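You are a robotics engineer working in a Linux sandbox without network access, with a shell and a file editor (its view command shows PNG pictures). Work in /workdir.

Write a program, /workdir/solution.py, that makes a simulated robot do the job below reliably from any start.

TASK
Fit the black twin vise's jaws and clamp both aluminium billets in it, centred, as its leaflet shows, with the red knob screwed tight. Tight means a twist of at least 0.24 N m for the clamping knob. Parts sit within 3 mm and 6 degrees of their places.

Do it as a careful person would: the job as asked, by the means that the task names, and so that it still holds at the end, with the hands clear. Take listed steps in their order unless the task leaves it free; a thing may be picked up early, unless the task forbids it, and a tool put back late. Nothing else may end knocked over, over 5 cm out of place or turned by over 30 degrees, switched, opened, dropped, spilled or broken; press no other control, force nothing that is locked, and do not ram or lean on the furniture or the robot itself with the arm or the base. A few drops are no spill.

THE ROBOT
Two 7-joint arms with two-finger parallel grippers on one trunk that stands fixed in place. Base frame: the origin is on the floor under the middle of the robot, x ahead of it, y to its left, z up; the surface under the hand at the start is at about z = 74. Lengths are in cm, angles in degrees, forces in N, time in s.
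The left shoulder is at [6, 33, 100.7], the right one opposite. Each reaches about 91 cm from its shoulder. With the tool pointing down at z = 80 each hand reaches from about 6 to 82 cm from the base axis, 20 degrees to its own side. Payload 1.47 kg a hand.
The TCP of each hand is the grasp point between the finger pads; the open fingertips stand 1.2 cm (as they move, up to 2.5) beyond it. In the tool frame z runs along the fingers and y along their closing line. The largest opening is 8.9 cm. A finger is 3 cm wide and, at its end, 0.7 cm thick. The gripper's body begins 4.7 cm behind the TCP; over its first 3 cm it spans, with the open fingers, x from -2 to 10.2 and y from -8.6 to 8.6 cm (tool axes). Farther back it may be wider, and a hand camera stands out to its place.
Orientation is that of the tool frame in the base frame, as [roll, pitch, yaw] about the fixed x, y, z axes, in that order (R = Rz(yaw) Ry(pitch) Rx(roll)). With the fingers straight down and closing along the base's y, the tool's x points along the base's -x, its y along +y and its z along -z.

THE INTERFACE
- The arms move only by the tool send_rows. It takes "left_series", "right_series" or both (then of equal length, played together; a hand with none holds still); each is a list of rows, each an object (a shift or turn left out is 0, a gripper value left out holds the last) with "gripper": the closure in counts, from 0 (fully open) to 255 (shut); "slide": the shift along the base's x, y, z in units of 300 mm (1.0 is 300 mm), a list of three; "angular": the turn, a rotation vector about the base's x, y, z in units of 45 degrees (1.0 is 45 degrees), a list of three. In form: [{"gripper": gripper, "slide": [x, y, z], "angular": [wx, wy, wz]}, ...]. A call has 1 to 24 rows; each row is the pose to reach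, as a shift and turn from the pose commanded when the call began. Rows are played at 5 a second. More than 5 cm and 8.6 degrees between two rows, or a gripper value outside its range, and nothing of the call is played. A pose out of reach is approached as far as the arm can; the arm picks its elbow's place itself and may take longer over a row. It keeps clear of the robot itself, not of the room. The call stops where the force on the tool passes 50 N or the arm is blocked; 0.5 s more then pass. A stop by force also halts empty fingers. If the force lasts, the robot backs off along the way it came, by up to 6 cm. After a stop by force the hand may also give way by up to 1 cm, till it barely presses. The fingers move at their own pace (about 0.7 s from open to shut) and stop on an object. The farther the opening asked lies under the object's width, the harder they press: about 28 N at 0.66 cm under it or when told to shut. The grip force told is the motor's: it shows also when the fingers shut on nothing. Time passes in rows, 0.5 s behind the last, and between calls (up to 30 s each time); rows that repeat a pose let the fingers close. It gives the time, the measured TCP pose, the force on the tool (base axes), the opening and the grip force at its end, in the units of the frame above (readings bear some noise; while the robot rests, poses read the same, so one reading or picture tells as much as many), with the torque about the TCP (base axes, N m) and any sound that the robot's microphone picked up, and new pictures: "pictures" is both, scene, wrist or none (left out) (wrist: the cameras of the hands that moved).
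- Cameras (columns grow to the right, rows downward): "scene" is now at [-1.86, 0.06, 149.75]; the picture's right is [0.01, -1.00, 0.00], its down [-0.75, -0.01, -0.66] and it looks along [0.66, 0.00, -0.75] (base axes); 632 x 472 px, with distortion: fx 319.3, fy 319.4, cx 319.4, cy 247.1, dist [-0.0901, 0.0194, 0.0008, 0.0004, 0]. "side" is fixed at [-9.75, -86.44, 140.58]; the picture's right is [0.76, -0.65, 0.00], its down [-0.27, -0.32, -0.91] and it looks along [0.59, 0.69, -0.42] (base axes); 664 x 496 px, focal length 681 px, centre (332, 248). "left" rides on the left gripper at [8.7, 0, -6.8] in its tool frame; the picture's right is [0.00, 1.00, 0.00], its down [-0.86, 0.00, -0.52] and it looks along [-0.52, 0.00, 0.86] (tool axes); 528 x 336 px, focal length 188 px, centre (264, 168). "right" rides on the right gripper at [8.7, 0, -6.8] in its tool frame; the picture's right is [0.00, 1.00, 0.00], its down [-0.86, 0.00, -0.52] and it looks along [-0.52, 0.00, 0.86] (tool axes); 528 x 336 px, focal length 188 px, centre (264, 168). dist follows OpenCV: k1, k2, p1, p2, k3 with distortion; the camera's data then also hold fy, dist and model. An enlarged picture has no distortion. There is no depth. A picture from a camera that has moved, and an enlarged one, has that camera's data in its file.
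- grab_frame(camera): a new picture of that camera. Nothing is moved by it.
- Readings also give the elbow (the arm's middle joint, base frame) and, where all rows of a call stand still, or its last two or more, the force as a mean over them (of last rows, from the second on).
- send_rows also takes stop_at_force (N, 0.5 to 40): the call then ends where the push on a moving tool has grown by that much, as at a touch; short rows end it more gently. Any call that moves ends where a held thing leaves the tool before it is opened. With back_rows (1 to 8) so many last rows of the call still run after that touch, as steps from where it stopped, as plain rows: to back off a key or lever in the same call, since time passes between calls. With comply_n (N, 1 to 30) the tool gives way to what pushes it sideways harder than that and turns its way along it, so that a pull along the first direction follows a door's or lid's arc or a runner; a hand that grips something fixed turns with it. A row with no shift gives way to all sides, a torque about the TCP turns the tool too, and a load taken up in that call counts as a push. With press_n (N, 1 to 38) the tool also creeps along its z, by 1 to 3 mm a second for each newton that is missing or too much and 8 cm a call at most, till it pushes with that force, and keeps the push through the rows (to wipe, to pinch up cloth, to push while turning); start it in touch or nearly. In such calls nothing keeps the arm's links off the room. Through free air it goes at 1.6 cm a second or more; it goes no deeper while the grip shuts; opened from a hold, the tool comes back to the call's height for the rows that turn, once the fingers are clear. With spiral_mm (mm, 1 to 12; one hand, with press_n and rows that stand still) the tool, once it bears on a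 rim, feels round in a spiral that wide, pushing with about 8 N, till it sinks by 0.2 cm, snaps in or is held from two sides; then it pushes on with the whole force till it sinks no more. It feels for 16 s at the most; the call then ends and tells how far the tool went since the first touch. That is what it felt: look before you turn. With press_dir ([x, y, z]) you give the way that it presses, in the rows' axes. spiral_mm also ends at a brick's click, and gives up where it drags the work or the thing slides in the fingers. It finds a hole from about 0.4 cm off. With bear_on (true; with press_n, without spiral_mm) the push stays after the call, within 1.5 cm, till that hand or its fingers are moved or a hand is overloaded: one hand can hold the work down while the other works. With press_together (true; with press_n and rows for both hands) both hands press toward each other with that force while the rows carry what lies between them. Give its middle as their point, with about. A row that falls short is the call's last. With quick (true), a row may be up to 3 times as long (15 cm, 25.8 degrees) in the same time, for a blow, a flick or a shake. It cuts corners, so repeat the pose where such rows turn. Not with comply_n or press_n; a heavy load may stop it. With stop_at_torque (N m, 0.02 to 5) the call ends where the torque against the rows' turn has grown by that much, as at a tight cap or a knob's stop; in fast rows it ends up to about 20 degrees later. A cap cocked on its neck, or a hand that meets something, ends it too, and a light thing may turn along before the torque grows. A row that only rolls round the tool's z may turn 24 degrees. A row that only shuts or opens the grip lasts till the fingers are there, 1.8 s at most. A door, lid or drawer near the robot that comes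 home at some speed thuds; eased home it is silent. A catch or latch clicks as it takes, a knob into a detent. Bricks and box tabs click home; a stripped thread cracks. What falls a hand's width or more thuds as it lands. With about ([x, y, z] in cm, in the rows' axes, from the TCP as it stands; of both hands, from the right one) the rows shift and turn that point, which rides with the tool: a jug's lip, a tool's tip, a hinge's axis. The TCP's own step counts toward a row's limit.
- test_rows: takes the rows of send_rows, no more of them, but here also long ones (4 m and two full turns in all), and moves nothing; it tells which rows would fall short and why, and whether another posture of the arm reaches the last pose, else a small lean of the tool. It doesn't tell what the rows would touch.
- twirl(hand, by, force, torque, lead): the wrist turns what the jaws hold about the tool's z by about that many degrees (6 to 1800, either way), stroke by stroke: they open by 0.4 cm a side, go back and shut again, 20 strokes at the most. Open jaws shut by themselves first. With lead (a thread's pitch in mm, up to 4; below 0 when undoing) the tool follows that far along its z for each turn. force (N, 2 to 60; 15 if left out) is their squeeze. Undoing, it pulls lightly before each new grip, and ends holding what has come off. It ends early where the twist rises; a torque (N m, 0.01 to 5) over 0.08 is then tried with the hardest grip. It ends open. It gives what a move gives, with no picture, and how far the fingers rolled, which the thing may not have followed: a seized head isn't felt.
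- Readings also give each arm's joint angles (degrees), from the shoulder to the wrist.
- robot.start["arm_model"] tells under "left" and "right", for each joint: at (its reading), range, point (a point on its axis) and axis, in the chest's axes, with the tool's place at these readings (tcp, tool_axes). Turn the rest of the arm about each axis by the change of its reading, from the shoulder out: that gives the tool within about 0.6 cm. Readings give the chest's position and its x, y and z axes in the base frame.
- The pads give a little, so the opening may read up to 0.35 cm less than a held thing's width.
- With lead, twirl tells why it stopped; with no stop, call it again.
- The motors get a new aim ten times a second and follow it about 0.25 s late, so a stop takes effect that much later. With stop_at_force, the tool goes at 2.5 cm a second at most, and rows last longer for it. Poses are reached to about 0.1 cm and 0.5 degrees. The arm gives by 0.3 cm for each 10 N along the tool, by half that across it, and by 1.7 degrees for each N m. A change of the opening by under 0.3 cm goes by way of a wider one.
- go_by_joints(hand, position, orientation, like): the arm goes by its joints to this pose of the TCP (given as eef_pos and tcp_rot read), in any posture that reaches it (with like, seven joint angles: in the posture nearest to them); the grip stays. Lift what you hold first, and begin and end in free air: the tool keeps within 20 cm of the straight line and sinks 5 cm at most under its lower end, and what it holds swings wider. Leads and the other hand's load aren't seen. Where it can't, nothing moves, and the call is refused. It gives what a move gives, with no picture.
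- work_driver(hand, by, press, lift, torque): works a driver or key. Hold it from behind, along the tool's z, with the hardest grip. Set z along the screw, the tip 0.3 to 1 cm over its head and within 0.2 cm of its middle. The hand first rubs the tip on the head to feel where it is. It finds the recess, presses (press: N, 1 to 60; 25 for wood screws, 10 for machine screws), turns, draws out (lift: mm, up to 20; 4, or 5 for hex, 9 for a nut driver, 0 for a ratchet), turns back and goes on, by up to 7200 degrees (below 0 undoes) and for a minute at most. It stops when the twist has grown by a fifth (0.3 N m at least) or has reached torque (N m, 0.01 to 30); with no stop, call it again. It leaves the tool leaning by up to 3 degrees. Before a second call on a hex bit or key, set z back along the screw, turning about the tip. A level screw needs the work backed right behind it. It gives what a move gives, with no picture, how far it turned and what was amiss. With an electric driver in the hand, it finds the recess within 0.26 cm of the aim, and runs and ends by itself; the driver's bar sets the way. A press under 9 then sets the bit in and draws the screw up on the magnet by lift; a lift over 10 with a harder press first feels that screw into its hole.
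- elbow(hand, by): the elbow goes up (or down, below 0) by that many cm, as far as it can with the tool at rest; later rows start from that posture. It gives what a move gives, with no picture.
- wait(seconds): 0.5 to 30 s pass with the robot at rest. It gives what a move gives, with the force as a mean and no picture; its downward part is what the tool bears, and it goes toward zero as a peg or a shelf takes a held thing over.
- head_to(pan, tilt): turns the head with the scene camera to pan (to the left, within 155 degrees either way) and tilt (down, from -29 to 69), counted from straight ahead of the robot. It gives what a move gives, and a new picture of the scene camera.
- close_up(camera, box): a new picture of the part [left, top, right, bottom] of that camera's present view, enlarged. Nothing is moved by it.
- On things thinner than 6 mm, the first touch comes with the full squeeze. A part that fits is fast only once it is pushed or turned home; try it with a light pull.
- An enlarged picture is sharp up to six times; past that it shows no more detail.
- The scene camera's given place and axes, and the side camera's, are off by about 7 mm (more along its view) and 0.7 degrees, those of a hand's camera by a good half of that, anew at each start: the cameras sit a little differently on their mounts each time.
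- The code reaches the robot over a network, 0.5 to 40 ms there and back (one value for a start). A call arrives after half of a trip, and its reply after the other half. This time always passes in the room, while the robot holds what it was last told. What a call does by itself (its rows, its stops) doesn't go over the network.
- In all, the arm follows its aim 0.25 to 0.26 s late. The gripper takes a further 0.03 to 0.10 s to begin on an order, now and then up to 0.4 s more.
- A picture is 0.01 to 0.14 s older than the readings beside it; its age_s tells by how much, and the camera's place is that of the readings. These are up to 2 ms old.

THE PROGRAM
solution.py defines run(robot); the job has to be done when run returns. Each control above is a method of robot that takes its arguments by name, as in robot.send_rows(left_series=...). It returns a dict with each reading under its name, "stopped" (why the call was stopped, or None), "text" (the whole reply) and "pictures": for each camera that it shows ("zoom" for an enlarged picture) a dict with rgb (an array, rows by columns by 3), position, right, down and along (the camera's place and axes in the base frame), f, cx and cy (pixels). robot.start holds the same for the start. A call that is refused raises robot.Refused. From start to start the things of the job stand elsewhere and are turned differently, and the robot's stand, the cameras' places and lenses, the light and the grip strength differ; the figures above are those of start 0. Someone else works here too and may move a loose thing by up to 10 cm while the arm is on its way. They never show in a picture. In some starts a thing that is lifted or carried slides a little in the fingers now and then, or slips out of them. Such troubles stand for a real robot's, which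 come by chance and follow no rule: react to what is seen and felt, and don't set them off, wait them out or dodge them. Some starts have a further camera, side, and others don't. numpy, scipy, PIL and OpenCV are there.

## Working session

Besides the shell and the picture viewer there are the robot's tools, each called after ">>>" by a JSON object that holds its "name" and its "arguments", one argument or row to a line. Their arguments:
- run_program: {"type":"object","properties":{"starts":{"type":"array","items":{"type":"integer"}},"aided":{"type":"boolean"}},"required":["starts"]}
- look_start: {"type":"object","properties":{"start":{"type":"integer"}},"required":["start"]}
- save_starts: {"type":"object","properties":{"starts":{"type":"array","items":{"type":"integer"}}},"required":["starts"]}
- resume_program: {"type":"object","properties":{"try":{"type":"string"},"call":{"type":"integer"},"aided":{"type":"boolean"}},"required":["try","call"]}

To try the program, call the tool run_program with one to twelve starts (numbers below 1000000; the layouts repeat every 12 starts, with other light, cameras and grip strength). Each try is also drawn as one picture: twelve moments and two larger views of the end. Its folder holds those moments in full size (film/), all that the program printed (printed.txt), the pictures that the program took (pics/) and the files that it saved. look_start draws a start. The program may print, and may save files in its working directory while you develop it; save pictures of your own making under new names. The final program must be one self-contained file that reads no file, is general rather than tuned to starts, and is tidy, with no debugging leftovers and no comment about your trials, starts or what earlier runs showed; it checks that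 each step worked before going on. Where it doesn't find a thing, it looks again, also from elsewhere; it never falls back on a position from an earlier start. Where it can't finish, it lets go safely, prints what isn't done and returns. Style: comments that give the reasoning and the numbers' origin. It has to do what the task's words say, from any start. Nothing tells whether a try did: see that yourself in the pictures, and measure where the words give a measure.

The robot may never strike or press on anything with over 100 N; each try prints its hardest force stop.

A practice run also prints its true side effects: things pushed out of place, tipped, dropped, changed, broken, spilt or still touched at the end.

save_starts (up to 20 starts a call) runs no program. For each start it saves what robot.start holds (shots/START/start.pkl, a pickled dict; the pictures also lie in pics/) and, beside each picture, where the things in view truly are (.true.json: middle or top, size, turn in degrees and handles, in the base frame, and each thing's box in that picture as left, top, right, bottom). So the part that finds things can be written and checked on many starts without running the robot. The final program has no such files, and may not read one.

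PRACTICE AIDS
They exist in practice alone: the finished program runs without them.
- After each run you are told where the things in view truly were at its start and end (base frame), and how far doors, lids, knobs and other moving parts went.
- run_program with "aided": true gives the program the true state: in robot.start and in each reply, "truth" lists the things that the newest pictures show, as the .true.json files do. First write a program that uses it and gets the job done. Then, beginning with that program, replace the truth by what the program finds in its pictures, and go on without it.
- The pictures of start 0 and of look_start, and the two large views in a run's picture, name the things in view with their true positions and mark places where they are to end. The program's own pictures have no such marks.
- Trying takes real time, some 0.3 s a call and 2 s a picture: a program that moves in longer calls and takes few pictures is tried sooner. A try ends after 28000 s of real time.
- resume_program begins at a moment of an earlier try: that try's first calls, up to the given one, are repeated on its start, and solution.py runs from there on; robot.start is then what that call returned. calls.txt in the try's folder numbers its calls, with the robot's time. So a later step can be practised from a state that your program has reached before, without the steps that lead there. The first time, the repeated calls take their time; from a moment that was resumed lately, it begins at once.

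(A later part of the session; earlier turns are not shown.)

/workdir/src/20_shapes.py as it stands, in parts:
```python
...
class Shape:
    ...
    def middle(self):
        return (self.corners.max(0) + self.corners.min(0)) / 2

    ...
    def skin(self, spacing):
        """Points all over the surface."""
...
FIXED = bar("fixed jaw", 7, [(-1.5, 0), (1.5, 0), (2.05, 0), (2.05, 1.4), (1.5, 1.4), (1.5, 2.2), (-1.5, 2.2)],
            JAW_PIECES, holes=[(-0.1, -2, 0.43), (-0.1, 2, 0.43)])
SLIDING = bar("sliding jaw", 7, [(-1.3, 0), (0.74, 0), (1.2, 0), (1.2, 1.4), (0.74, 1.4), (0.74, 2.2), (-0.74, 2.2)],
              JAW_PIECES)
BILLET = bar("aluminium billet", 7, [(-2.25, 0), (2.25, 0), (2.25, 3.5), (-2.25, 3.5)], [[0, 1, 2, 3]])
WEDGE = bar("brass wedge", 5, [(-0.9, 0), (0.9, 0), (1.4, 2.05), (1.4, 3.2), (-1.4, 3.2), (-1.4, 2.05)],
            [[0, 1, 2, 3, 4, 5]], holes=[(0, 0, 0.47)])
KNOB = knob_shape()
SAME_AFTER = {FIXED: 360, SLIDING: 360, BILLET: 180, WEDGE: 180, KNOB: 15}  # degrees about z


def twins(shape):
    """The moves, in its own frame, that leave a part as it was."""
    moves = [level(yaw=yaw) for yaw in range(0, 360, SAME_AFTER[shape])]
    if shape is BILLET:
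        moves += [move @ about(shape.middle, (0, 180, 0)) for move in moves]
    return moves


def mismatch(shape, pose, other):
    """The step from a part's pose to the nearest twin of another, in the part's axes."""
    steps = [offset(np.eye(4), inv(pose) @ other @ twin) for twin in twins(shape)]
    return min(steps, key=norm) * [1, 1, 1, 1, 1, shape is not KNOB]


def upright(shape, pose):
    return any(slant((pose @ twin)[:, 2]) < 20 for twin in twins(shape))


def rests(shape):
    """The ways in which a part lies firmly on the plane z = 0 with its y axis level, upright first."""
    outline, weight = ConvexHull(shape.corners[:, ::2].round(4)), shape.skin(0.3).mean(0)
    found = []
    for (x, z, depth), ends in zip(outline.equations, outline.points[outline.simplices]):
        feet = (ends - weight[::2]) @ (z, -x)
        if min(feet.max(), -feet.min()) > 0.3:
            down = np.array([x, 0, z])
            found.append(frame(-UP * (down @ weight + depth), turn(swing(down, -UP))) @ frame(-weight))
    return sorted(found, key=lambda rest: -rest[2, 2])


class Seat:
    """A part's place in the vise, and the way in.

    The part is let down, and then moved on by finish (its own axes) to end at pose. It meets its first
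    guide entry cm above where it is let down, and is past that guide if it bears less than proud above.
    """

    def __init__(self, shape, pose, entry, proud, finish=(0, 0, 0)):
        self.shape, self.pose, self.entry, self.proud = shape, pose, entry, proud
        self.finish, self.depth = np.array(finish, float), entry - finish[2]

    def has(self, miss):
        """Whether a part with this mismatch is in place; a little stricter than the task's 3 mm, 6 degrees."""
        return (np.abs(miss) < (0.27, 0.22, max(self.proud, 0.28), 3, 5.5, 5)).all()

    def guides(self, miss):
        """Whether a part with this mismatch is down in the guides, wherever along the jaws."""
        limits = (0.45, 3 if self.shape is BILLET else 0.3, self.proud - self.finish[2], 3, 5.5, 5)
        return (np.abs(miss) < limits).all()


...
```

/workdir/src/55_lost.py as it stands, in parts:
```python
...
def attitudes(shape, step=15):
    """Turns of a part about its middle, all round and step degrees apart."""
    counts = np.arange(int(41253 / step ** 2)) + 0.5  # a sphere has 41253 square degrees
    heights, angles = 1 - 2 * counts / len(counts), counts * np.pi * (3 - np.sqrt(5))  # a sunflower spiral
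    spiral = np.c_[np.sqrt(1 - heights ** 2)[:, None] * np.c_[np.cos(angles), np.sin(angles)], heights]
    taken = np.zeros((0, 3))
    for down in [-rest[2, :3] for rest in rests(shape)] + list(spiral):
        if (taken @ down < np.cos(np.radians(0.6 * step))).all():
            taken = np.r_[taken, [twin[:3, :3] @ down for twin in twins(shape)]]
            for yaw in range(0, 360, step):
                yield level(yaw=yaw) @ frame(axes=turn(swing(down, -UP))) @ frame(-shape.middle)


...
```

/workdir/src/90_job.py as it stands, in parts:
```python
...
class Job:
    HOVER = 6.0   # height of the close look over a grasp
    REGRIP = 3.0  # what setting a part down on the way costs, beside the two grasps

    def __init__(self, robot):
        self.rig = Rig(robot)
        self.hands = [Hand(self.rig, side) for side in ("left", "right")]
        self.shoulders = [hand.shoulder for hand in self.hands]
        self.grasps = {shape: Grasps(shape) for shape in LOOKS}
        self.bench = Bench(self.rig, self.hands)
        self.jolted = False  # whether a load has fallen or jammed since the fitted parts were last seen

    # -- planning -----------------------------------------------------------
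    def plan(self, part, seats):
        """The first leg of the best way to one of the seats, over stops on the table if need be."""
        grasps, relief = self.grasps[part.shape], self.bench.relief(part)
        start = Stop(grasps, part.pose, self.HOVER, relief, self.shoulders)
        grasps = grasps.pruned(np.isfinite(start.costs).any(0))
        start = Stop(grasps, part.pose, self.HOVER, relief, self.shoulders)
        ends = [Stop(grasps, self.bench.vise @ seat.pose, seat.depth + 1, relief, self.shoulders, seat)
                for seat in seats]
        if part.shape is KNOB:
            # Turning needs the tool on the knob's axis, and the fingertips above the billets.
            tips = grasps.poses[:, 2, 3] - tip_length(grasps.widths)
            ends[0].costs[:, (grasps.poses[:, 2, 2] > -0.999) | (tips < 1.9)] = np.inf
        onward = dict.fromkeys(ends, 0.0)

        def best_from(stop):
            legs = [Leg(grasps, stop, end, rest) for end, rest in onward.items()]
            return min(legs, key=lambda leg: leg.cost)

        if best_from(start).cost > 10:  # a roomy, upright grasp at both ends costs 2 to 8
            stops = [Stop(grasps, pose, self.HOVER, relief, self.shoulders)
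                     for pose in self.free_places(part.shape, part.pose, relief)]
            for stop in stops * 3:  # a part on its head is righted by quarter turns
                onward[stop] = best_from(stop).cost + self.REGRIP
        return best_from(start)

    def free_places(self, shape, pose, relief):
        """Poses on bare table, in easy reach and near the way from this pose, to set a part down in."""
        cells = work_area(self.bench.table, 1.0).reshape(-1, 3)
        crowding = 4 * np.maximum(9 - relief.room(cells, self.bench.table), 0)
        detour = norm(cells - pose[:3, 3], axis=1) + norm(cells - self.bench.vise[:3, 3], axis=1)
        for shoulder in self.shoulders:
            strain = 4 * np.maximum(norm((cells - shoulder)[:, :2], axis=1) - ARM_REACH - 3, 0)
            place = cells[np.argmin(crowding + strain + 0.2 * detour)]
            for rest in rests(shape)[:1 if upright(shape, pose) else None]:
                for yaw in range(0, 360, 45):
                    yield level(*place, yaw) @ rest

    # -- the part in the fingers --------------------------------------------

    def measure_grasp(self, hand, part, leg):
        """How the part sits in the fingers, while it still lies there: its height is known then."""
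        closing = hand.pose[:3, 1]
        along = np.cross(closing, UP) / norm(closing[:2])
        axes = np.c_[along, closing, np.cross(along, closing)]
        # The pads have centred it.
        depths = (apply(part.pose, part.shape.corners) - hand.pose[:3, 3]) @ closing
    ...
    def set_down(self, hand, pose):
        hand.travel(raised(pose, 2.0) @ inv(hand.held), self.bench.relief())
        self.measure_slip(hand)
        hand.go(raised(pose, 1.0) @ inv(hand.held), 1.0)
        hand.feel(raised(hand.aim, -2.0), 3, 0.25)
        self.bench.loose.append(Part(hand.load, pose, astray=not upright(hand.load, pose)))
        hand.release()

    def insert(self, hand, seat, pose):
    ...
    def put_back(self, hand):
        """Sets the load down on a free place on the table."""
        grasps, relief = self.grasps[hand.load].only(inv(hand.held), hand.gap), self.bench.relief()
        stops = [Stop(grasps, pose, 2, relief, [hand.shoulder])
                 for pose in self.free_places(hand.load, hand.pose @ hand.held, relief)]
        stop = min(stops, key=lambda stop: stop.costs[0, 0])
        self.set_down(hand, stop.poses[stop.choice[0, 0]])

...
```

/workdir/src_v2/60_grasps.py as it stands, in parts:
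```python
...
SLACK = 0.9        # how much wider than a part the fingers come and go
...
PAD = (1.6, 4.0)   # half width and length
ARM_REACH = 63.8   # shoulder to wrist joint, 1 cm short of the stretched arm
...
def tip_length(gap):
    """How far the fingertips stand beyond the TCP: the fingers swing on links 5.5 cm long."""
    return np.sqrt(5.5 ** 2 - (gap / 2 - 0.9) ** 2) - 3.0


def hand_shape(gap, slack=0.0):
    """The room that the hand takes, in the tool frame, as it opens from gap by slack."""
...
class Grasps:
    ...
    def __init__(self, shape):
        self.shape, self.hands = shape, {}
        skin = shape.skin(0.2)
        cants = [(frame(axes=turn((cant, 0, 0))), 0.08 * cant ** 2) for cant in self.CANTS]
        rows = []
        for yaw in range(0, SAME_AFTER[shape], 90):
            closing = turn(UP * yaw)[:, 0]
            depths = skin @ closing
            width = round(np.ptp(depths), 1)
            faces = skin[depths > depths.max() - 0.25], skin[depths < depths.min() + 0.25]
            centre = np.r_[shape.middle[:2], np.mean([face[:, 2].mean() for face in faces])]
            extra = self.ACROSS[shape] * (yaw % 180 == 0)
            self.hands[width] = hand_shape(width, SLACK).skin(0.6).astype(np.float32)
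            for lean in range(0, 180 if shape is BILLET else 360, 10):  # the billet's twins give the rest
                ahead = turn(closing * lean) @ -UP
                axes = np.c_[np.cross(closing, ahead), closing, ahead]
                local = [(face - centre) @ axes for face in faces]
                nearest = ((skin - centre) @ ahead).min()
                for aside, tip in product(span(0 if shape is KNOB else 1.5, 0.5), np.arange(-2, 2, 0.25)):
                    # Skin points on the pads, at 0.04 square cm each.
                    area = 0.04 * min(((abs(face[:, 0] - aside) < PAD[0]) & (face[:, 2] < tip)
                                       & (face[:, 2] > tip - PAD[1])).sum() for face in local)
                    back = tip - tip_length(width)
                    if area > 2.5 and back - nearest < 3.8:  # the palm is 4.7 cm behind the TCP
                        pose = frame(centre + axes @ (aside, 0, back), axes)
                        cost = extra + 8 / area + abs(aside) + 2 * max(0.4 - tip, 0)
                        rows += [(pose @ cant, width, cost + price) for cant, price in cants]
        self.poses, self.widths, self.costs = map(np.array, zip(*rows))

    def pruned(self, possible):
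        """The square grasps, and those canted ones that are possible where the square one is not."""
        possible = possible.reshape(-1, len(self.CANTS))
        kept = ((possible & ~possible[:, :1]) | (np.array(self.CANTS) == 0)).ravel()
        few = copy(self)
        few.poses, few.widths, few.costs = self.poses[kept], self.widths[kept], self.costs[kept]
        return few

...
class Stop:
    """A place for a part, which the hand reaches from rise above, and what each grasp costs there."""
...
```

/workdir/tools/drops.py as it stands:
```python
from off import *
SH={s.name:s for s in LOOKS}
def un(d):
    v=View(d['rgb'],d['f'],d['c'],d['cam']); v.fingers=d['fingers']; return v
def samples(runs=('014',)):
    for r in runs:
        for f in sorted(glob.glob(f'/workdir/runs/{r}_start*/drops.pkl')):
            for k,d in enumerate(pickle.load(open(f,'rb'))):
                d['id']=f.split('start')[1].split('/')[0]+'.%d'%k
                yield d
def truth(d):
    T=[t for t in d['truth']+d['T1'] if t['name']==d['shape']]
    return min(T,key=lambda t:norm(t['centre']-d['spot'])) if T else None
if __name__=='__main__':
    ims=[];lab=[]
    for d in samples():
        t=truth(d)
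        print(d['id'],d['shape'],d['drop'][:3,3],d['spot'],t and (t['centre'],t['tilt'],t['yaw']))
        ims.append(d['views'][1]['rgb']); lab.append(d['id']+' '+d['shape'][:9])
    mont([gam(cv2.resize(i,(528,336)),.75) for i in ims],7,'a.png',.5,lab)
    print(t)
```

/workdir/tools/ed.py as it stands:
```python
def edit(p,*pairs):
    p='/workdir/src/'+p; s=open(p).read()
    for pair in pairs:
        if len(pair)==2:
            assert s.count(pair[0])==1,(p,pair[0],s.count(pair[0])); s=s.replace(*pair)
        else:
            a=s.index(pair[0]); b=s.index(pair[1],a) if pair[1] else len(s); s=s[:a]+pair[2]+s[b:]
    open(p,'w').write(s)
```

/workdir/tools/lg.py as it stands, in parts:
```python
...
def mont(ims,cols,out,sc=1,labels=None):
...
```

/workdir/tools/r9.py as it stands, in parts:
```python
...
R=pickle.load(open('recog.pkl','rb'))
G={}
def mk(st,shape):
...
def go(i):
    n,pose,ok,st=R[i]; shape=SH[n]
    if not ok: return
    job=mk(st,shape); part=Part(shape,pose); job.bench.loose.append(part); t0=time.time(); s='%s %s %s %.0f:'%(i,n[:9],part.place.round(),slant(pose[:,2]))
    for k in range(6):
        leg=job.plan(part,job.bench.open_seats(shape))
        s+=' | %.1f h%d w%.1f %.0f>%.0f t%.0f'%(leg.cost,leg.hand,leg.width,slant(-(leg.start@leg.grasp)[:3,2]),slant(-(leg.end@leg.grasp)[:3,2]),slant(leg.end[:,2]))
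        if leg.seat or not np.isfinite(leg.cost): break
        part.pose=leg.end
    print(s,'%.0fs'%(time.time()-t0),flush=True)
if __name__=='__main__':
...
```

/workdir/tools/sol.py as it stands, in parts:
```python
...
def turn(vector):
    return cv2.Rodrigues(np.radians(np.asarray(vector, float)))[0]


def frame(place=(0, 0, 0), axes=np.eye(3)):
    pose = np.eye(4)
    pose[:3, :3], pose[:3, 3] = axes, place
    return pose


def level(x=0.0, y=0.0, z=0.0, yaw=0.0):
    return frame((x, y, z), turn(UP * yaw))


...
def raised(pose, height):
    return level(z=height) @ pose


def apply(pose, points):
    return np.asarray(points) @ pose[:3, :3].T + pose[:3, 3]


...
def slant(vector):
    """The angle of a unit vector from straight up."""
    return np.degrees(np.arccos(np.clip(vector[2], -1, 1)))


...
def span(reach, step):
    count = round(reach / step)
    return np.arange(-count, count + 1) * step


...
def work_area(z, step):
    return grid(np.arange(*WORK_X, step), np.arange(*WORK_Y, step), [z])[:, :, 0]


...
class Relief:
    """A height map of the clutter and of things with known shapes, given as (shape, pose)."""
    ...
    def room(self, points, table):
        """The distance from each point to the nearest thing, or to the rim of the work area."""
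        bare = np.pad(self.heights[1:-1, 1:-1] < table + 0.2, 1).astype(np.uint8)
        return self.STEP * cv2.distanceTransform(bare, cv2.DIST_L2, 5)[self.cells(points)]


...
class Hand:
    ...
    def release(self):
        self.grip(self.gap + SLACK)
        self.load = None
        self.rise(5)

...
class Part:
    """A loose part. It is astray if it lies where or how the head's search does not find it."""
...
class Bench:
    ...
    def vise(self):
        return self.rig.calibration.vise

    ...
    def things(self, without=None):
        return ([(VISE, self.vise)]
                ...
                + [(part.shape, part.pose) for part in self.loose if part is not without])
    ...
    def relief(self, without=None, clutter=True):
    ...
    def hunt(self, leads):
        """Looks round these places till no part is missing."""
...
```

```bash
cd /workdir/tools; python3 - <<'E'
from ed import edit
edit('20_shapes.py',('def rests(shape)','class Seat','''def rolled(shape, angle):
    """The part turned about its y axis, with its middle over the origin and its lowest edge at z = 0."""
    pose = frame(axes=turn((0, angle, 0))) @ frame(-shape.middle)
    return raised(pose, -apply(pose, shape.corners)[:, 2].min())


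'''),
('''# degrees about z
''','''# degrees about z
# The turns about y at which a part lies firmly on a face, and from how far off it settles on that face:
# two thirds of the angle at which it would topple.
RESTS = {FIXED: {0: 35, -90: 20, 180: 30}, SLIDING: {0: 33, -104: 26, 180: 20}, BILLET: {0: 33, 90: 24},
         WEDGE: {0: 18, 76: 30, 180: 28}, KNOB: {0: 18, 77: 30, 180: 30}}
'''))
edit('55_lost.py',("[-rest[2, :3] for rest in rests(shape)]","[-rolled(shape, rest)[2, :3] for rest in RESTS[shape]]"))
edit('60_grasps.py',('        for yaw in range(0, SAME_AFTER','    def pruned','''        for axis in (0, 2) if shape is KNOB else (0, 1, 2):
            depths = skin[:, axis]
            width = round(np.ptp(depths), 1)
            faces = skin[depths > depths.max() - 0.25], skin[depths < depths.min() + 0.25]
            centre = shape.middle if axis == 2 else np.r_[shape.middle[:2], np.mean([face[:, 2].mean() for face in faces])]
            extra = self.ACROSS[shape] * (axis != 1)
            self.hands[width] = hand_shape(width, SLACK).skin(0.6).astype(np.float32)
            # A part's twins give the grasps that are left out here.
            ways = (1, -1) if SAME_AFTER[shape] == 360 or (axis == 2 and shape is not BILLET) else (1,)
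            around = SAME_AFTER[shape] if axis == 2 or shape is BILLET else 360
            for way, lean in product(ways, range(0, around, 10)):
                closing = way * np.eye(3)[axis]
                ahead = turn(closing * lean) @ -np.eye(3)[0 if axis == 2 else 2]
                axes = np.c_[np.cross(closing, ahead), closing, ahead]
                local = [(face - centre) @ axes for face in faces]
                nearest = ((skin - centre) @ ahead).min()
                for aside, tip in product(span(0 if shape is KNOB else 1.5, 0.5), np.arange(-2, 2, 0.25)):
                    # Skin points on the pads, at 0.04 square cm each.
                    area = 0.04 * min(((abs(face[:, 0] - aside) < PAD[0]) & (face[:, 2] < tip)
                                       & (face[:, 2] > tip - PAD[1])).sum() for face in local)
                    back = tip - tip_length(width)
                    if area > 1.8 and back - nearest < 3.8:  # the palm is 4.7 cm behind the TCP
                        pose = frame(centre + axes @ (aside, 0, back), axes)
                        cost = extra + 8 / area + 8 * (area < 2.5) + abs(aside) + 2 * max(0.4 - tip, 0)
                        rows += [(pose @ cant, width, cost + price) for cant, price in cants]
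        self.poses, self.widths, self.costs = map(np.array, zip(*rows))

'''))
edit('90_job.py',('        if best_from(start).cost > 10','    # -- the part in','''        if best_from(start).cost > 10:  # a roomy, upright grasp at both ends costs 2 to 8
            halts = [[Stop(grasps, pose, self.HOVER, relief, self.shoulders) for pose in poses]
                     for poses in self.free_places(part.shape, part.pose, relief)]
            for stops in halts * 3:  # a part on its head is righted by quarter turns
                rest = best_from(stops[0]).cost + self.REGRIP
                onward.update(zip(stops, (rest, rest + self.TEETER, rest + self.TEETER)))
        return best_from(start)

    def free_places(self, shape, pose, relief):
        """Ways to set a part down on bare table, in easy reach and near the way from this pose.

        Each is the pose that it then lies in, and, if it has to be righted, tilted poses that settle to that.
        """
        cells = work_area(self.bench.table, 1.0).reshape(-1, 3)
        crowding = 4 * np.maximum(9 - relief.room(cells, self.bench.table), 0)
        detour = norm(cells - pose[:3, 3], axis=1) + norm(cells - self.bench.vise[:3, 3], axis=1)
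        rolls = [(rest, rest - play, rest + play) for rest, play in RESTS[shape].items()]
        for shoulder in self.shoulders:
            strain = 4 * np.maximum(norm((cells - shoulder)[:, :2], axis=1) - ARM_REACH - 3, 0)
            place = cells[np.argmin(crowding + strain + 0.2 * detour)]
            for angles, yaw in product([(0,)] if upright(shape, pose) else rolls, range(0, 360, 45)):
                yield [level(*place, yaw) @ rolled(shape, angle) for angle in angles]

'''),
('''beside the two grasps
''','''beside the two grasps
    TEETER = 4.0  # and what more it costs to let go of it on an edge
'''),
('''        stops = [Stop(grasps, pose, 2, relief, [hand.shoulder])
                 for pose in self''','''        stops = [Stop(grasps, poses[0], 2, relief, [hand.shoulder])
                 for poses in self'''),
('''        self.bench.loose.append(Part(hand.load, pose, astray=not upright(hand.load, pose)))
        hand.release()
''','''        part = Part(hand.load, pose)
        hand.release()
        if upright(part.shape, pose):
            self.bench.loose.append(part)
        else:
            self.bench.hunt([part.place])
'''))
edit('20_shapes.py',("[:, 2]) < 20 for","[:, 2]) < 12 for"))
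E
cd ..; python3 build.py; cd tools; python3 - <<'E'
s=open('r9.py').read()
s=s.replace("        part.pose=leg.end\n","""        part.pose=min((ps for ps in job.free_places(shape,part.pose,job.bench.relief(part))),key=lambda ps:min(norm(mismatch(shape,p,leg.end)) for p in ps))[0]
""")
open('r9.py','w').write(s)
E
OMP_NUM_THREADS=1 OPENBLAS_NUM_THREADS=1 timeout 570 python3 r9.py 120.0 120.6 122.1 122.2 122.6 123.0 123.1 123.4 125.3 125.5 127.2 129.0 129.1 120.5
```

```text
1664 lines
120.6 sliding j [ 68. -28.  75.] 126: | inf h0 w2.5 126>0 t0 19s
120.0 aluminium [82. -5. 76.] 90: | 15.8 h1 w3.5 30>30 t90 | 7.8 h1 w7.0 50>40 t180 23s
122.2 sliding j [66. -1. 82.] 125: | 23.2 h1 w7.0 56>37 t33 | 3.4 h1 w7.0 0>0 t0 23s
122.6 clamping  [60.  0. 76.] 179: | inf h0 w3.5 179>0 t0 14s
122.1 brass wed [46.  5. 76.] 180: | 28.8 h0 w5.0 30>44 t106 | 15.3 h0 w5.0 26>50 t0 | 5.9 h1 w5.0 0>0 t0 50s
123.0 clamping  [ 71. -17.  76.] 76: | 24.9 h1 w3.7 33>13 t77 | 14.5 h1 w3.5 27>50 t0 | 4.4 h1 w3.5 0>0 t0 20s
123.1 sliding j [ 55. -12.  75.] 91: | 15.4 h1 w7.0 31>27 t33 | 3.4 h1 w7.0 0>0 t0 24s
123.4 brass wed [ 56. -10.  76.] 180: | 28.5 h1 w5.0 40>34 t106 | 15.3 h1 w5.0 26>50 t0 | 6.0 h1 w5.0 0>0 t0 54s
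125.3 sliding j [ 77. -11.  75.] 126: | 42.9 h1 w7.0 14>20 t160 | 28.9 h1 w7.0 30>20 t130 | 17.1 h1 w7.0 24>47 t33 | 3.4 h1 w7.0 0>0 t0 65s
125.5 sliding j [83. -2. 75.] 129: | inf h0 w2.5 129>0 t0 25s
129.0 brass wed [73. 14. 77.] 90: | 35.0 h0 w3.2 50>43 t106 | 15.6 h1 w5.0 26>50 t0 | 6.2 h1 w5.0 0>0 t0 50s
127.2 sliding j [66. 23. 75.] 179: | 34.9 h0 w7.0 1>0 t180 | 30.2 h0 w7.0 30>20 t130 | 17.6 h0 w7.0 24>47 t33 | 3.8 h1 w7.0 0>0 t0 67s
129.1 sliding j [58. -0. 75.] 129: | 37.5 h1 w7.0 31>20 t180 | 28.9 h1 w7.0 30>20 t130 | 17.1 h1 w7.0 24>47 t33 | 3.4 h1 w7.0 0>0 t0 77s
120.5 fixed jaw [80. 23. 75.] 179: | 33.7 h0 w7.0 21>20 t180 | 24.4 h0 w7.0 20>50 t110 | 11.7 h1 w7.0 50>40 t0 72s
```

```bash
cd /workdir/tools; cat > r10.py <<'E'
from r9 import *
ims=[]
for i in sys.argv[1:]:
    n,pose,ok,st=R[i]; shape=SH[n]; job=mk(st,shape); rel=job.bench.relief(); g=G[shape]
    s=Stop(g,pose,6,rel,job.shoulders); c=s.costs.min(0)+g.costs
    lean=slant(-(pose@g.poses)[:,:3,2].T)
    print(i,len(c),np.isfinite(c).sum(),{w:{int(l):round(c[(g.widths==w)&(lean//10==l//10)].min(initial=np.inf),1) for l in range(0,60,10)} for w in g.hands})
    h=Relief(job.bench.table,st['clutter'],job.bench.things()+[(shape,pose)]).heights
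    ims.append(cv2.applyColorMap((np.sqrt(np.clip(h-job.bench.table,0,25))*51).astype(np.uint8)[::-1,::-1],cv2.COLORMAP_VIRIDIS)[...,::-1])
mont(ims,2,'a.png',.8)
E
python3 r10.py 120.6 125.5 122.6 127.2 | sed 's/np.float64//g'
```

```text
120.6 78780 32 {(2.5): {0: (inf), 10: (inf), 20: (inf), 30: (inf), 40: (inf), 50: (inf)}, (7.0): {0: (9.2), 10: (18.8), 20: (inf), 30: (inf), 40: (inf), 50: (inf)}, (2.2): {0: (inf), 10: (inf), 20: (31.7), 30: (inf), 40: (inf), 50: (inf)}}
125.5 78780 51 {(2.5): {0: (inf), 10: (inf), 20: (inf), 30: (inf), 40: (inf), 50: (inf)}, (7.0): {0: (inf), 10: (inf), 20: (16.0), 30: (5.3), 40: (inf), 50: (inf)}, (2.2): {0: (inf), 10: (inf), 20: (inf), 30: (inf), 40: (inf), 50: (inf)}}
122.6 1460 3 {(3.5): {0: (12.9), 10: (inf), 20: (inf), 30: (inf), 40: (inf), 50: (inf)}, (3.7): {0: (inf), 10: (inf), 20: (inf), 30: (inf), 40: (inf), 50: (inf)}}
127.2 78780 1506 {(2.5): {0: (7.7), 10: (8.2), 20: (9.3), 30: (10.1), 40: (13.0), 50: (16.5)}, (7.0): {0: (1.3), 10: (3.1), 20: (3.5), 30: (4.4), 40: (5.6), 50: (inf)}, (2.2): {0: (inf), 10: (inf), 20: (inf), 30: (inf), 40: (inf), 50: (inf)}}
```

View /workdir/v/a.png

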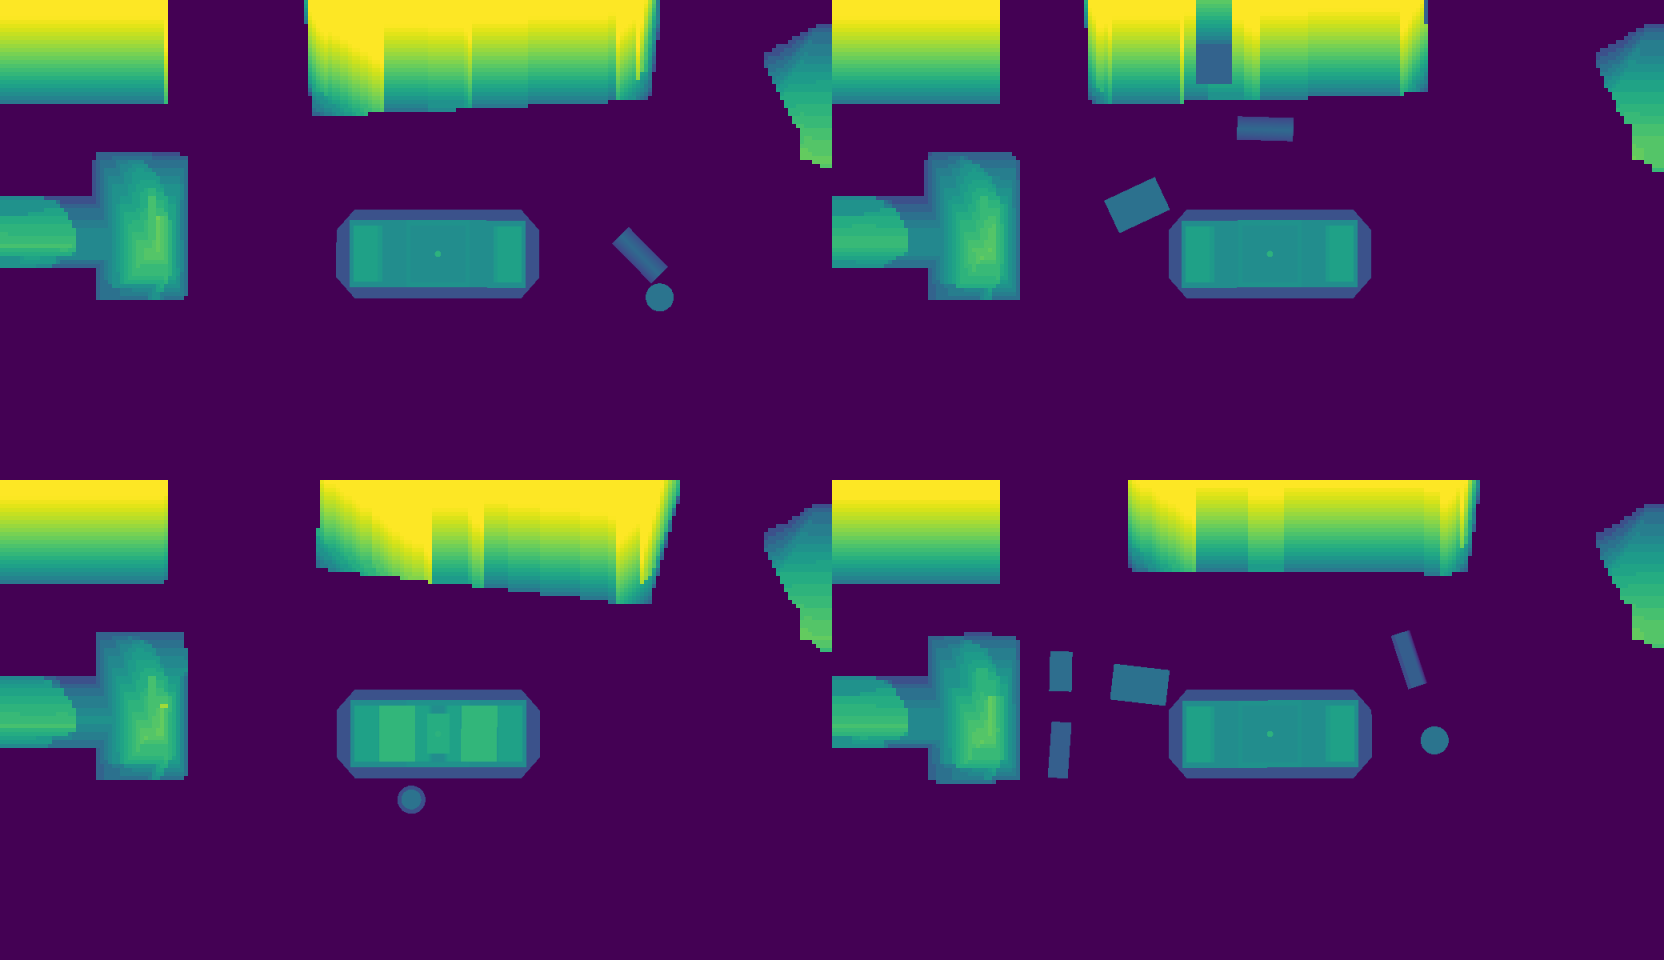

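```bash
cd /workdir/tools; python3 - <<'E'
from ed import edit
edit('20_shapes.py',('RESTS = {','\n\n\ndef twins','''RESTS = {FIXED: {0: 35, -90: 20, 127: 8, 180: 30}, SLIDING: {0: 33, -104: 26, 127: 10, 180: 20},
         BILLET: {0: 33, 90: 24}, WEDGE: {0: 18, 76: 30, 180: 28}, KNOB: {0: 18, 76: 30, 180: 30}}'''))
edit('60_grasps.py',("area > 1.8 and","area > 1.4 and"))
E
cd ..; python3 build.py; cd tools; OMP_NUM_THREADS=1 OPENBLAS_NUM_THREADS=1 timeout 570 python3 r9.py 120.6 122.6 125.3 125.5 127.2 129.1 120.5 127.4
```

```text
1664 lines
122.6 clamping  [60.  0. 76.] 179: | 60.3 h1 w3.5 1>0 t180 | 43.9 h1 w3.5 20>54 t106 | 13.6 h0 w3.5 26>50 t0 | 3.8 h1 w3.5 0>0 t0 46s
120.6 sliding j [ 68. -28.  75.] 126: | 51.3 h1 w7.0 6>7 t127 | 38.1 h1 w7.0 23>30 t180 | 29.6 h1 w7.0 20>30 t130 | 17.6 h1 w7.0 24>47 t33 | 3.8 h1 w7.0 0>0 t0 114s
125.3 sliding j [ 77. -11.  75.] 126: | 42.9 h1 w7.0 14>20 t160 | 28.9 h1 w7.0 30>20 t130 | 17.1 h1 w7.0 24>47 t33 | 3.4 h1 w7.0 0>0 t0 97s
125.5 sliding j [83. -2. 75.] 129: | 49.6 h1 w7.0 39>37 t127 | 37.2 h0 w7.0 33>20 t180 | 28.9 h1 w7.0 30>20 t130 | 17.1 h1 w7.0 24>47 t33 | 3.4 h1 w7.0 0>0 t0 127s
127.2 sliding j [66. 23. 75.] 179: | 34.9 h0 w7.0 1>0 t180 | 30.2 h0 w7.0 30>20 t130 | 17.6 h0 w7.0 24>47 t33 | 3.8 h1 w7.0 0>0 t0 99s
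120.5 fixed jaw [80. 23. 75.] 179: | 27.7 h0 w7.0 41>13 t127 | 17.9 h0 w7.0 37>55 t35 | 2.2 h0 w7.0 0>0 t0 64s
129.1 sliding j [58. -0. 75.] 129: | 37.5 h1 w7.0 31>20 t180 | 28.9 h1 w7.0 30>20 t130 | 17.1 h1 w7.0 24>47 t33 | 3.4 h1 w7.0 0>0 t0 89s
127.4 fixed jaw [68. 20. 75.] 180: | 27.4 h0 w7.0 20>33 t127 | 16.9 h0 w7.0 37>55 t35 | 2.3 h0 w7.0 0>0 t0 59s
```

>>> {"name": "run_program", "arguments": {
  "starts": [120,121,122,123,124,125],
  "aided": true
}}

```text
start 120: the program ran to its end; ended at 1085 s after 757 calls; force stops 0; side effects: none; picture: runs/015_start120/film.png
truly, at the start (base frame, cm): fixed jaw middle [57.7, 11.4, 75.1], turned -85.0 degrees; sliding jaw middle [67.8, 24.0, 75.1], turned -93.0 degrees; aluminium billet middle [75.0, 15.9, 75.7], turned 1.0 degrees; fixed jaw middle [56.5, -9.0, 75.1], turned 105.0 degrees; sliding jaw middle [56.0, -19.3, 75.1], turned 125.0 degrees; aluminium billet middle [67.0, -20.0, 75.7], turned -29.0 degrees; brass wedge middle [66.6, 15.8, 75.6], turned -74.0 degrees; clamping knob middle [62.7, -30.6, 75.8], turned -90.0 degrees; twist drill middle [64.9, 31.0, 79.2], turned -90.0 degrees; gold collet middle [64.9, 37.0, 76.0], turned -90.0 degrees; ruby stylus middle [71.1, 31.0, 78.6], turned -90.0 degrees
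truly, at the end (base frame, cm): fixed jaw middle [68.0, 5.7, 81.1], turned 90.0 degrees; sliding jaw middle [68.0, -0.9, 81.1], turned 90.0 degrees; aluminium billet middle [68.1, 2.1, 83.1], turned -90.0 degrees; fixed jaw middle [68.0, -11.7, 81.1], turned -90.0 degrees; sliding jaw middle [68.0, -5.2, 81.1], turned -90.0 degrees; aluminium billet middle [68.0, -8.2, 83.1], turned 90.0 degrees; brass wedge middle [68.0, -3.0, 81.8], turned -90.0 degrees; clamping knob middle [68.0, -3.0, 85.2], turned 101.0 degrees; collet chuck middle [67.5, 69.5, 80.9], turned -50.0 degrees; gold collet middle [64.9, 37.0, 76.0], turned -90.0 degrees
Setback: injected fixed jaw
Setback: injected sliding jaw
Setback: injected aluminium billet
Done: both billets are clamped and the knob is tight.

start 121: the program ran to its end; ended at 6696 s after 2639 calls; force stops 0; side effects: none; picture: runs/015_start121/film.png
truly, at the start (base frame, cm): fixed jaw middle [55.8, 5.5, 75.1], turned -106.0 degrees; sliding jaw middle [55.8, 15.3, 75.1], turned -102.0 degrees; aluminium billet middle [75.3, 16.5, 75.7], turned 30.0 degrees; fixed jaw middle [62.5, -20.5, 75.1], turned 89.0 degrees; sliding jaw middle [74.4, -23.3, 75.1], turned 88.0 degrees; aluminium billet middle [80.0, -11.2, 75.7], turned 5.0 degrees; brass wedge middle [66.4, 14.2, 75.6], turned -112.0 degrees; clamping knob middle [81.2, -29.6, 75.8], turned -76.0 degrees; twist drill middle [64.9, 31.0, 79.2], turned -90.0 degrees; gold collet middle [64.9, 37.0, 76.0], turned -90.0 degrees; ruby stylus middle [71.1, 31.0, 78.6], turned -90.0 degrees; collet nut middle [71.1, 36.8, 77.1], turned -90.0 degrees
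truly, at the end (base frame, cm): fixed jaw middle [44.4, 11.9, 75.8], turned 121.0 degrees; sliding jaw middle [55.8, 15.3, 75.1], turned -102.0 degrees; aluminium billet middle [75.3, 16.5, 75.7], turned 30.0 degrees; fixed jaw middle [68.0, -11.7, 81.1], turned -90.0 degrees; sliding jaw middle [74.4, -23.3, 75.1], turned 88.0 degrees; aluminium billet middle [80.0, -11.2, 75.7], turned 5.0 degrees; brass wedge middle [66.4, 14.2, 75.6], turned -112.0 degrees; clamping knob middle [81.2, -29.6, 75.8], turned -76.0 degrees; twist drill middle [64.9, 31.0, 79.2], turned -90.0 degrees; ruby stylus middle [71.1, 31.0, 78.6], turned -90.0 degrees; touch probe middle [77.3, 34.0, 77.5], turned -90.0 degrees; collet nut middle [71.1, 36.8, 77.1], turned -90.0 degrees; gold collet middle [64.9, 37.0, 76.0], turned -90.0 degrees; leaflet middle [98.1, -7.4, 87.3], turned -89.0 degrees
Setback: injected fixed jaw
Setback: no fixed jaw is to be found
Setback: no fixed jaw is to be found
Setback: no fixed jaw is to be found
Setback: no fixed jaw is to be found
Setback: no fixed jaw is to be found
Setback: no fixed jaw is to be found
Setback: no fixed jaw is to be found
Setback: no fixed jaw is to be found
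Setback: no fixed jaw is to be found
Setback: no fixed jaw is to be found
Setback: no fixed jaw is to be found
Setback: no fixed jaw is to be found
Not done: too many tries have failed. Still to fit: fixed jaw, sliding jaw, aluminium billet, brass wedge, clamping knob

start 122: the program ran to its end; ended at 1682 s after 929 calls; force stops 0; side effects: none; picture: runs/015_start122/film.png
truly, at the start (base frame, cm): fixed jaw middle [60.6, 11.2, 75.1], turned -68.0 degrees; sliding jaw middle [59.9, 22.2, 75.1], turned -97.0 degrees; aluminium billet middle [70.4, 13.5, 75.7], turned -9.0 degrees; fixed jaw middle [58.6, -20.7, 75.1], turned 102.0 degrees; sliding jaw middle [72.8, -21.5, 75.1], turned 90.0 degrees; aluminium billet middle [76.0, -14.9, 75.7], turned -2.0 degrees; brass wedge middle [78.9, 26.1, 75.6], turned -78.0 degrees; clamping knob middle [70.2, -30.7, 75.8], turned -122.0 degrees; twist drill middle [64.9, 31.0, 79.2], turned -90.0 degrees; gold collet middle [64.9, 37.0, 76.0], turned -90.0 degrees; ruby stylus middle [71.1, 31.0, 78.6], turned -90.0 degrees
truly, at the end (base frame, cm): fixed jaw middle [68.0, 5.7, 81.1], turned 89.0 degrees; sliding jaw middle [68.0, -0.9, 81.1], turned 90.0 degrees; aluminium billet middle [68.0, 2.2, 83.1], turned -91.0 degrees; fixed jaw middle [68.0, -11.7, 81.1], turned -90.0 degrees; sliding jaw middle [68.0, -5.1, 81.1], turned -89.0 degrees; aluminium billet middle [68.1, -8.2, 83.1], turned 91.0 degrees; brass wedge middle [68.0, -3.0, 81.8], turned -90.0 degrees; clamping knob middle [68.0, -3.0, 85.2], turned -119.0 degrees; collet chuck middle [67.5, 69.5, 80.9], turned -50.0 degrees; gold collet middle [64.9, 37.0, 76.0], turned -90.0 degrees; twist drill middle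 [64.9, 31.0, 79.2], turned -90.0 degrees
Setback: the fingers did not close on the fixed jaw as they should
Setback: injected sliding jaw
Setback: injected aluminium billet
Setback: injected brass wedge
Done: both billets are clamped and the knob is tight.

start 123: the program ran to its end; ended at 1363 s after 914 calls; force stops 0; side effects: none; picture: runs/015_start123/film.png
truly, at the start (base frame, cm): fixed jaw middle [57.7, 2.7, 75.1], turned -116.0 degrees; sliding jaw middle [53.1, 15.4, 75.1], turned -72.0 degrees; aluminium billet middle [78.7, 13.8, 75.7], turned -27.0 degrees; fixed jaw middle [61.9, -21.9, 75.1], turned 97.0 degrees; sliding jaw middle [57.3, -30.2, 75.1], turned 99.0 degrees; aluminium billet middle [75.5, -21.1, 75.7], turned -22.0 degrees; brass wedge middle [68.4, 12.2, 75.6], turned -99.0 degrees; clamping knob middle [76.8, -30.4, 75.8], turned -109.0 degrees; twist drill middle [64.9, 31.0, 79.2], turned -90.0 degrees; gold collet middle [64.9, 37.0, 76.0], turned -90.0 degrees; ruby stylus middle [71.1, 31.0, 78.6], turned -90.0 degrees; collet nut middle [71.1, 36.8, 77.1], turned -90.0 degrees
truly, at the end (base frame, cm): fixed jaw middle [68.0, 5.7, 81.1], turned 90.0 degrees; sliding jaw middle [68.0, -5.1, 81.1], turned -90.0 degrees; aluminium billet middle [68.1, 2.2, 83.1], turned -90.0 degrees; fixed jaw middle [68.0, -11.7, 81.1], turned -90.0 degrees; sliding jaw middle [68.0, -0.9, 81.1], turned 90.0 degrees; aluminium billet middle [68.1, -8.2, 83.1], turned 90.0 degrees; brass wedge middle [68.0, -3.0, 81.8], turned -90.0 degrees; clamping knob middle [68.0, -3.0, 85.2], turned -177.0 degrees; collet chuck middle [67.5, 69.5, 80.9], turned -50.0 degrees; gold collet middle [64.9, 37.0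, 76.0], turned -90.0 degrees
Setback: injected sliding jaw
Setback: injected aluminium billet
Setback: the left arm stopped: stopped in row 12 (left hand): the held thing left the tool; the commanded pose is now the measured one
Setback: injected clamping knob
Done: both billets are clamped and the knob is tight.

start 124: the program ran to its end; ended at 7425 s after 2769 calls; force stops 0; side effects: none; picture: runs/015_start124/film.png
truly, at the start (base frame, cm): fixed jaw middle [56.7, 11.5, 75.1], turned -87.0 degrees; sliding jaw middle [70.0, 22.7, 75.1], turned -59.0 degrees; aluminium billet middle [75.2, 14.2, 75.7], turned 19.0 degrees; fixed jaw middle [57.3, -16.3, 75.1], turned 64.0 degrees; sliding jaw middle [69.3, -21.7, 75.1], turned 116.0 degrees; aluminium billet middle [78.8, -20.9, 75.7], turned 34.0 degrees; brass wedge middle [66.1, 11.6, 75.6], turned -83.0 degrees; clamping knob middle [71.6, -30.4, 75.8], turned -93.0 degrees; twist drill middle [64.9, 31.0, 79.2], turned -90.0 degrees; gold collet middle [64.9, 37.0, 76.0], turned -90.0 degrees; ruby stylus middle [71.1, 31.0, 78.6], turned -90.0 degrees; collet nut middle [71.1, 36.8, 77.1], turned -90.0 degrees
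truly, at the end (base frame, cm): fixed jaw middle [68.0, 5.7, 81.1], turned 90.0 degrees; sliding jaw middle [70.8, 11.9, 78.6], turned -78.0 degrees; aluminium billet middle [75.2, 14.2, 75.7], turned 19.0 degrees; fixed jaw middle [68.0, -11.7, 81.1], turned -90.0 degrees; sliding jaw middle [68.0, -5.0, 81.1], turned -90.0 degrees; aluminium billet middle [78.8, -20.9, 75.7], turned 34.0 degrees; brass wedge middle [66.1, 11.6, 75.6], turned -83.0 degrees; clamping knob middle [71.6, -30.4, 75.8], turned -93.0 degrees; collet nut middle [71.1, 36.8, 77.1], turned -90.0 degrees; touch probe middle [77.3, 34.0, 77.5], turned -90.0 degrees; gold collet middle [64.9, 37.0, 76.0], turned -90.0 degrees; ruby stylus middle [71.1, 31.0, 78.6], turned -90.0 degrees; twist drill middle [64.9, 31.0, 79.2], turned -90.0 degrees; leaflet middle [96.4, 52.0, 87.3], turned -90.0 degrees; probe shank middle [75.9, 69.5, 80.2], turned -115.0 degrees; collet chuck middle [67.5, 69.5, 80.9], turned -50.0 degrees
Setback: the fixed jaw did not come along
Setback: the fixed jaw is not where it was
Setback: the fixed jaw did not come along
Setback: injected sliding jaw
Setback: no sliding jaw is to be found
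Setback: no sliding jaw is to be found
Setback: no sliding jaw is to be found
Setback: no sliding jaw is to be found
Setback: no sliding jaw is to be found
Not done: no hand can get at the sliding jaw. Still to fit: sliding jaw, aluminium billet, brass wedge, clamping knob

start 125: the program ran to its end; ended at 1453 s after 863 calls; force stops 0; side effects: none; picture: runs/015_start125/film.png
truly, at the start (base frame, cm): fixed jaw middle [64.2, 14.6, 75.1], turned -85.0 degrees; sliding jaw middle [53.0, 9.9, 75.1], turned -80.0 degrees; aluminium billet middle [74.0, 13.6, 75.7], turned 25.0 degrees; fixed jaw middle [62.8, -16.5, 75.1], turned 54.0 degrees; sliding jaw middle [54.6, -29.0, 75.1], turned 116.0 degrees; aluminium billet middle [79.2, -17.9, 75.7], turned 4.0 degrees; brass wedge middle [74.6, 25.0, 75.6], turned -88.0 degrees; clamping knob middle [72.7, -28.5, 75.8], turned -66.0 degrees; twist drill middle [64.9, 31.0, 79.2], turned -90.0 degrees; gold collet middle [64.9, 37.0, 76.0], turned -90.0 degrees; ruby stylus middle [71.1, 31.0, 78.6], turned -90.0 degrees
truly, at the end (base frame, cm): fixed jaw middle [68.0, 5.7, 81.1], turned 90.0 degrees; sliding jaw middle [68.0, -5.2, 81.1], turned -90.0 degrees; aluminium billet middle [68.1, 2.1, 83.1], turned -90.0 degrees; fixed jaw middle [68.0, -11.7, 81.1], turned -90.0 degrees; sliding jaw middle [68.0, -0.9, 81.1], turned 90.0 degrees; aluminium billet middle [68.0, -8.2, 83.1], turned 90.0 degrees; brass wedge middle [68.1, -3.0, 81.8], turned 90.0 degrees; clamping knob middle [68.0, -3.0, 85.2], turned -45.0 degrees; collet chuck middle [67.5, 69.5, 80.9], turned -50.0 degrees; gold collet middle [64.9, 37.0, 76.0], turned -90.0 degrees
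Setback: the right arm stopped: stopped in row 11 (right hand): the held thing left the tool; the commanded pose is now the measured one
Setback: injected aluminium billet
Setback: injected brass wedge
Setback: injected clamping knob
Done: both billets are clamped and the knob is tight.
```

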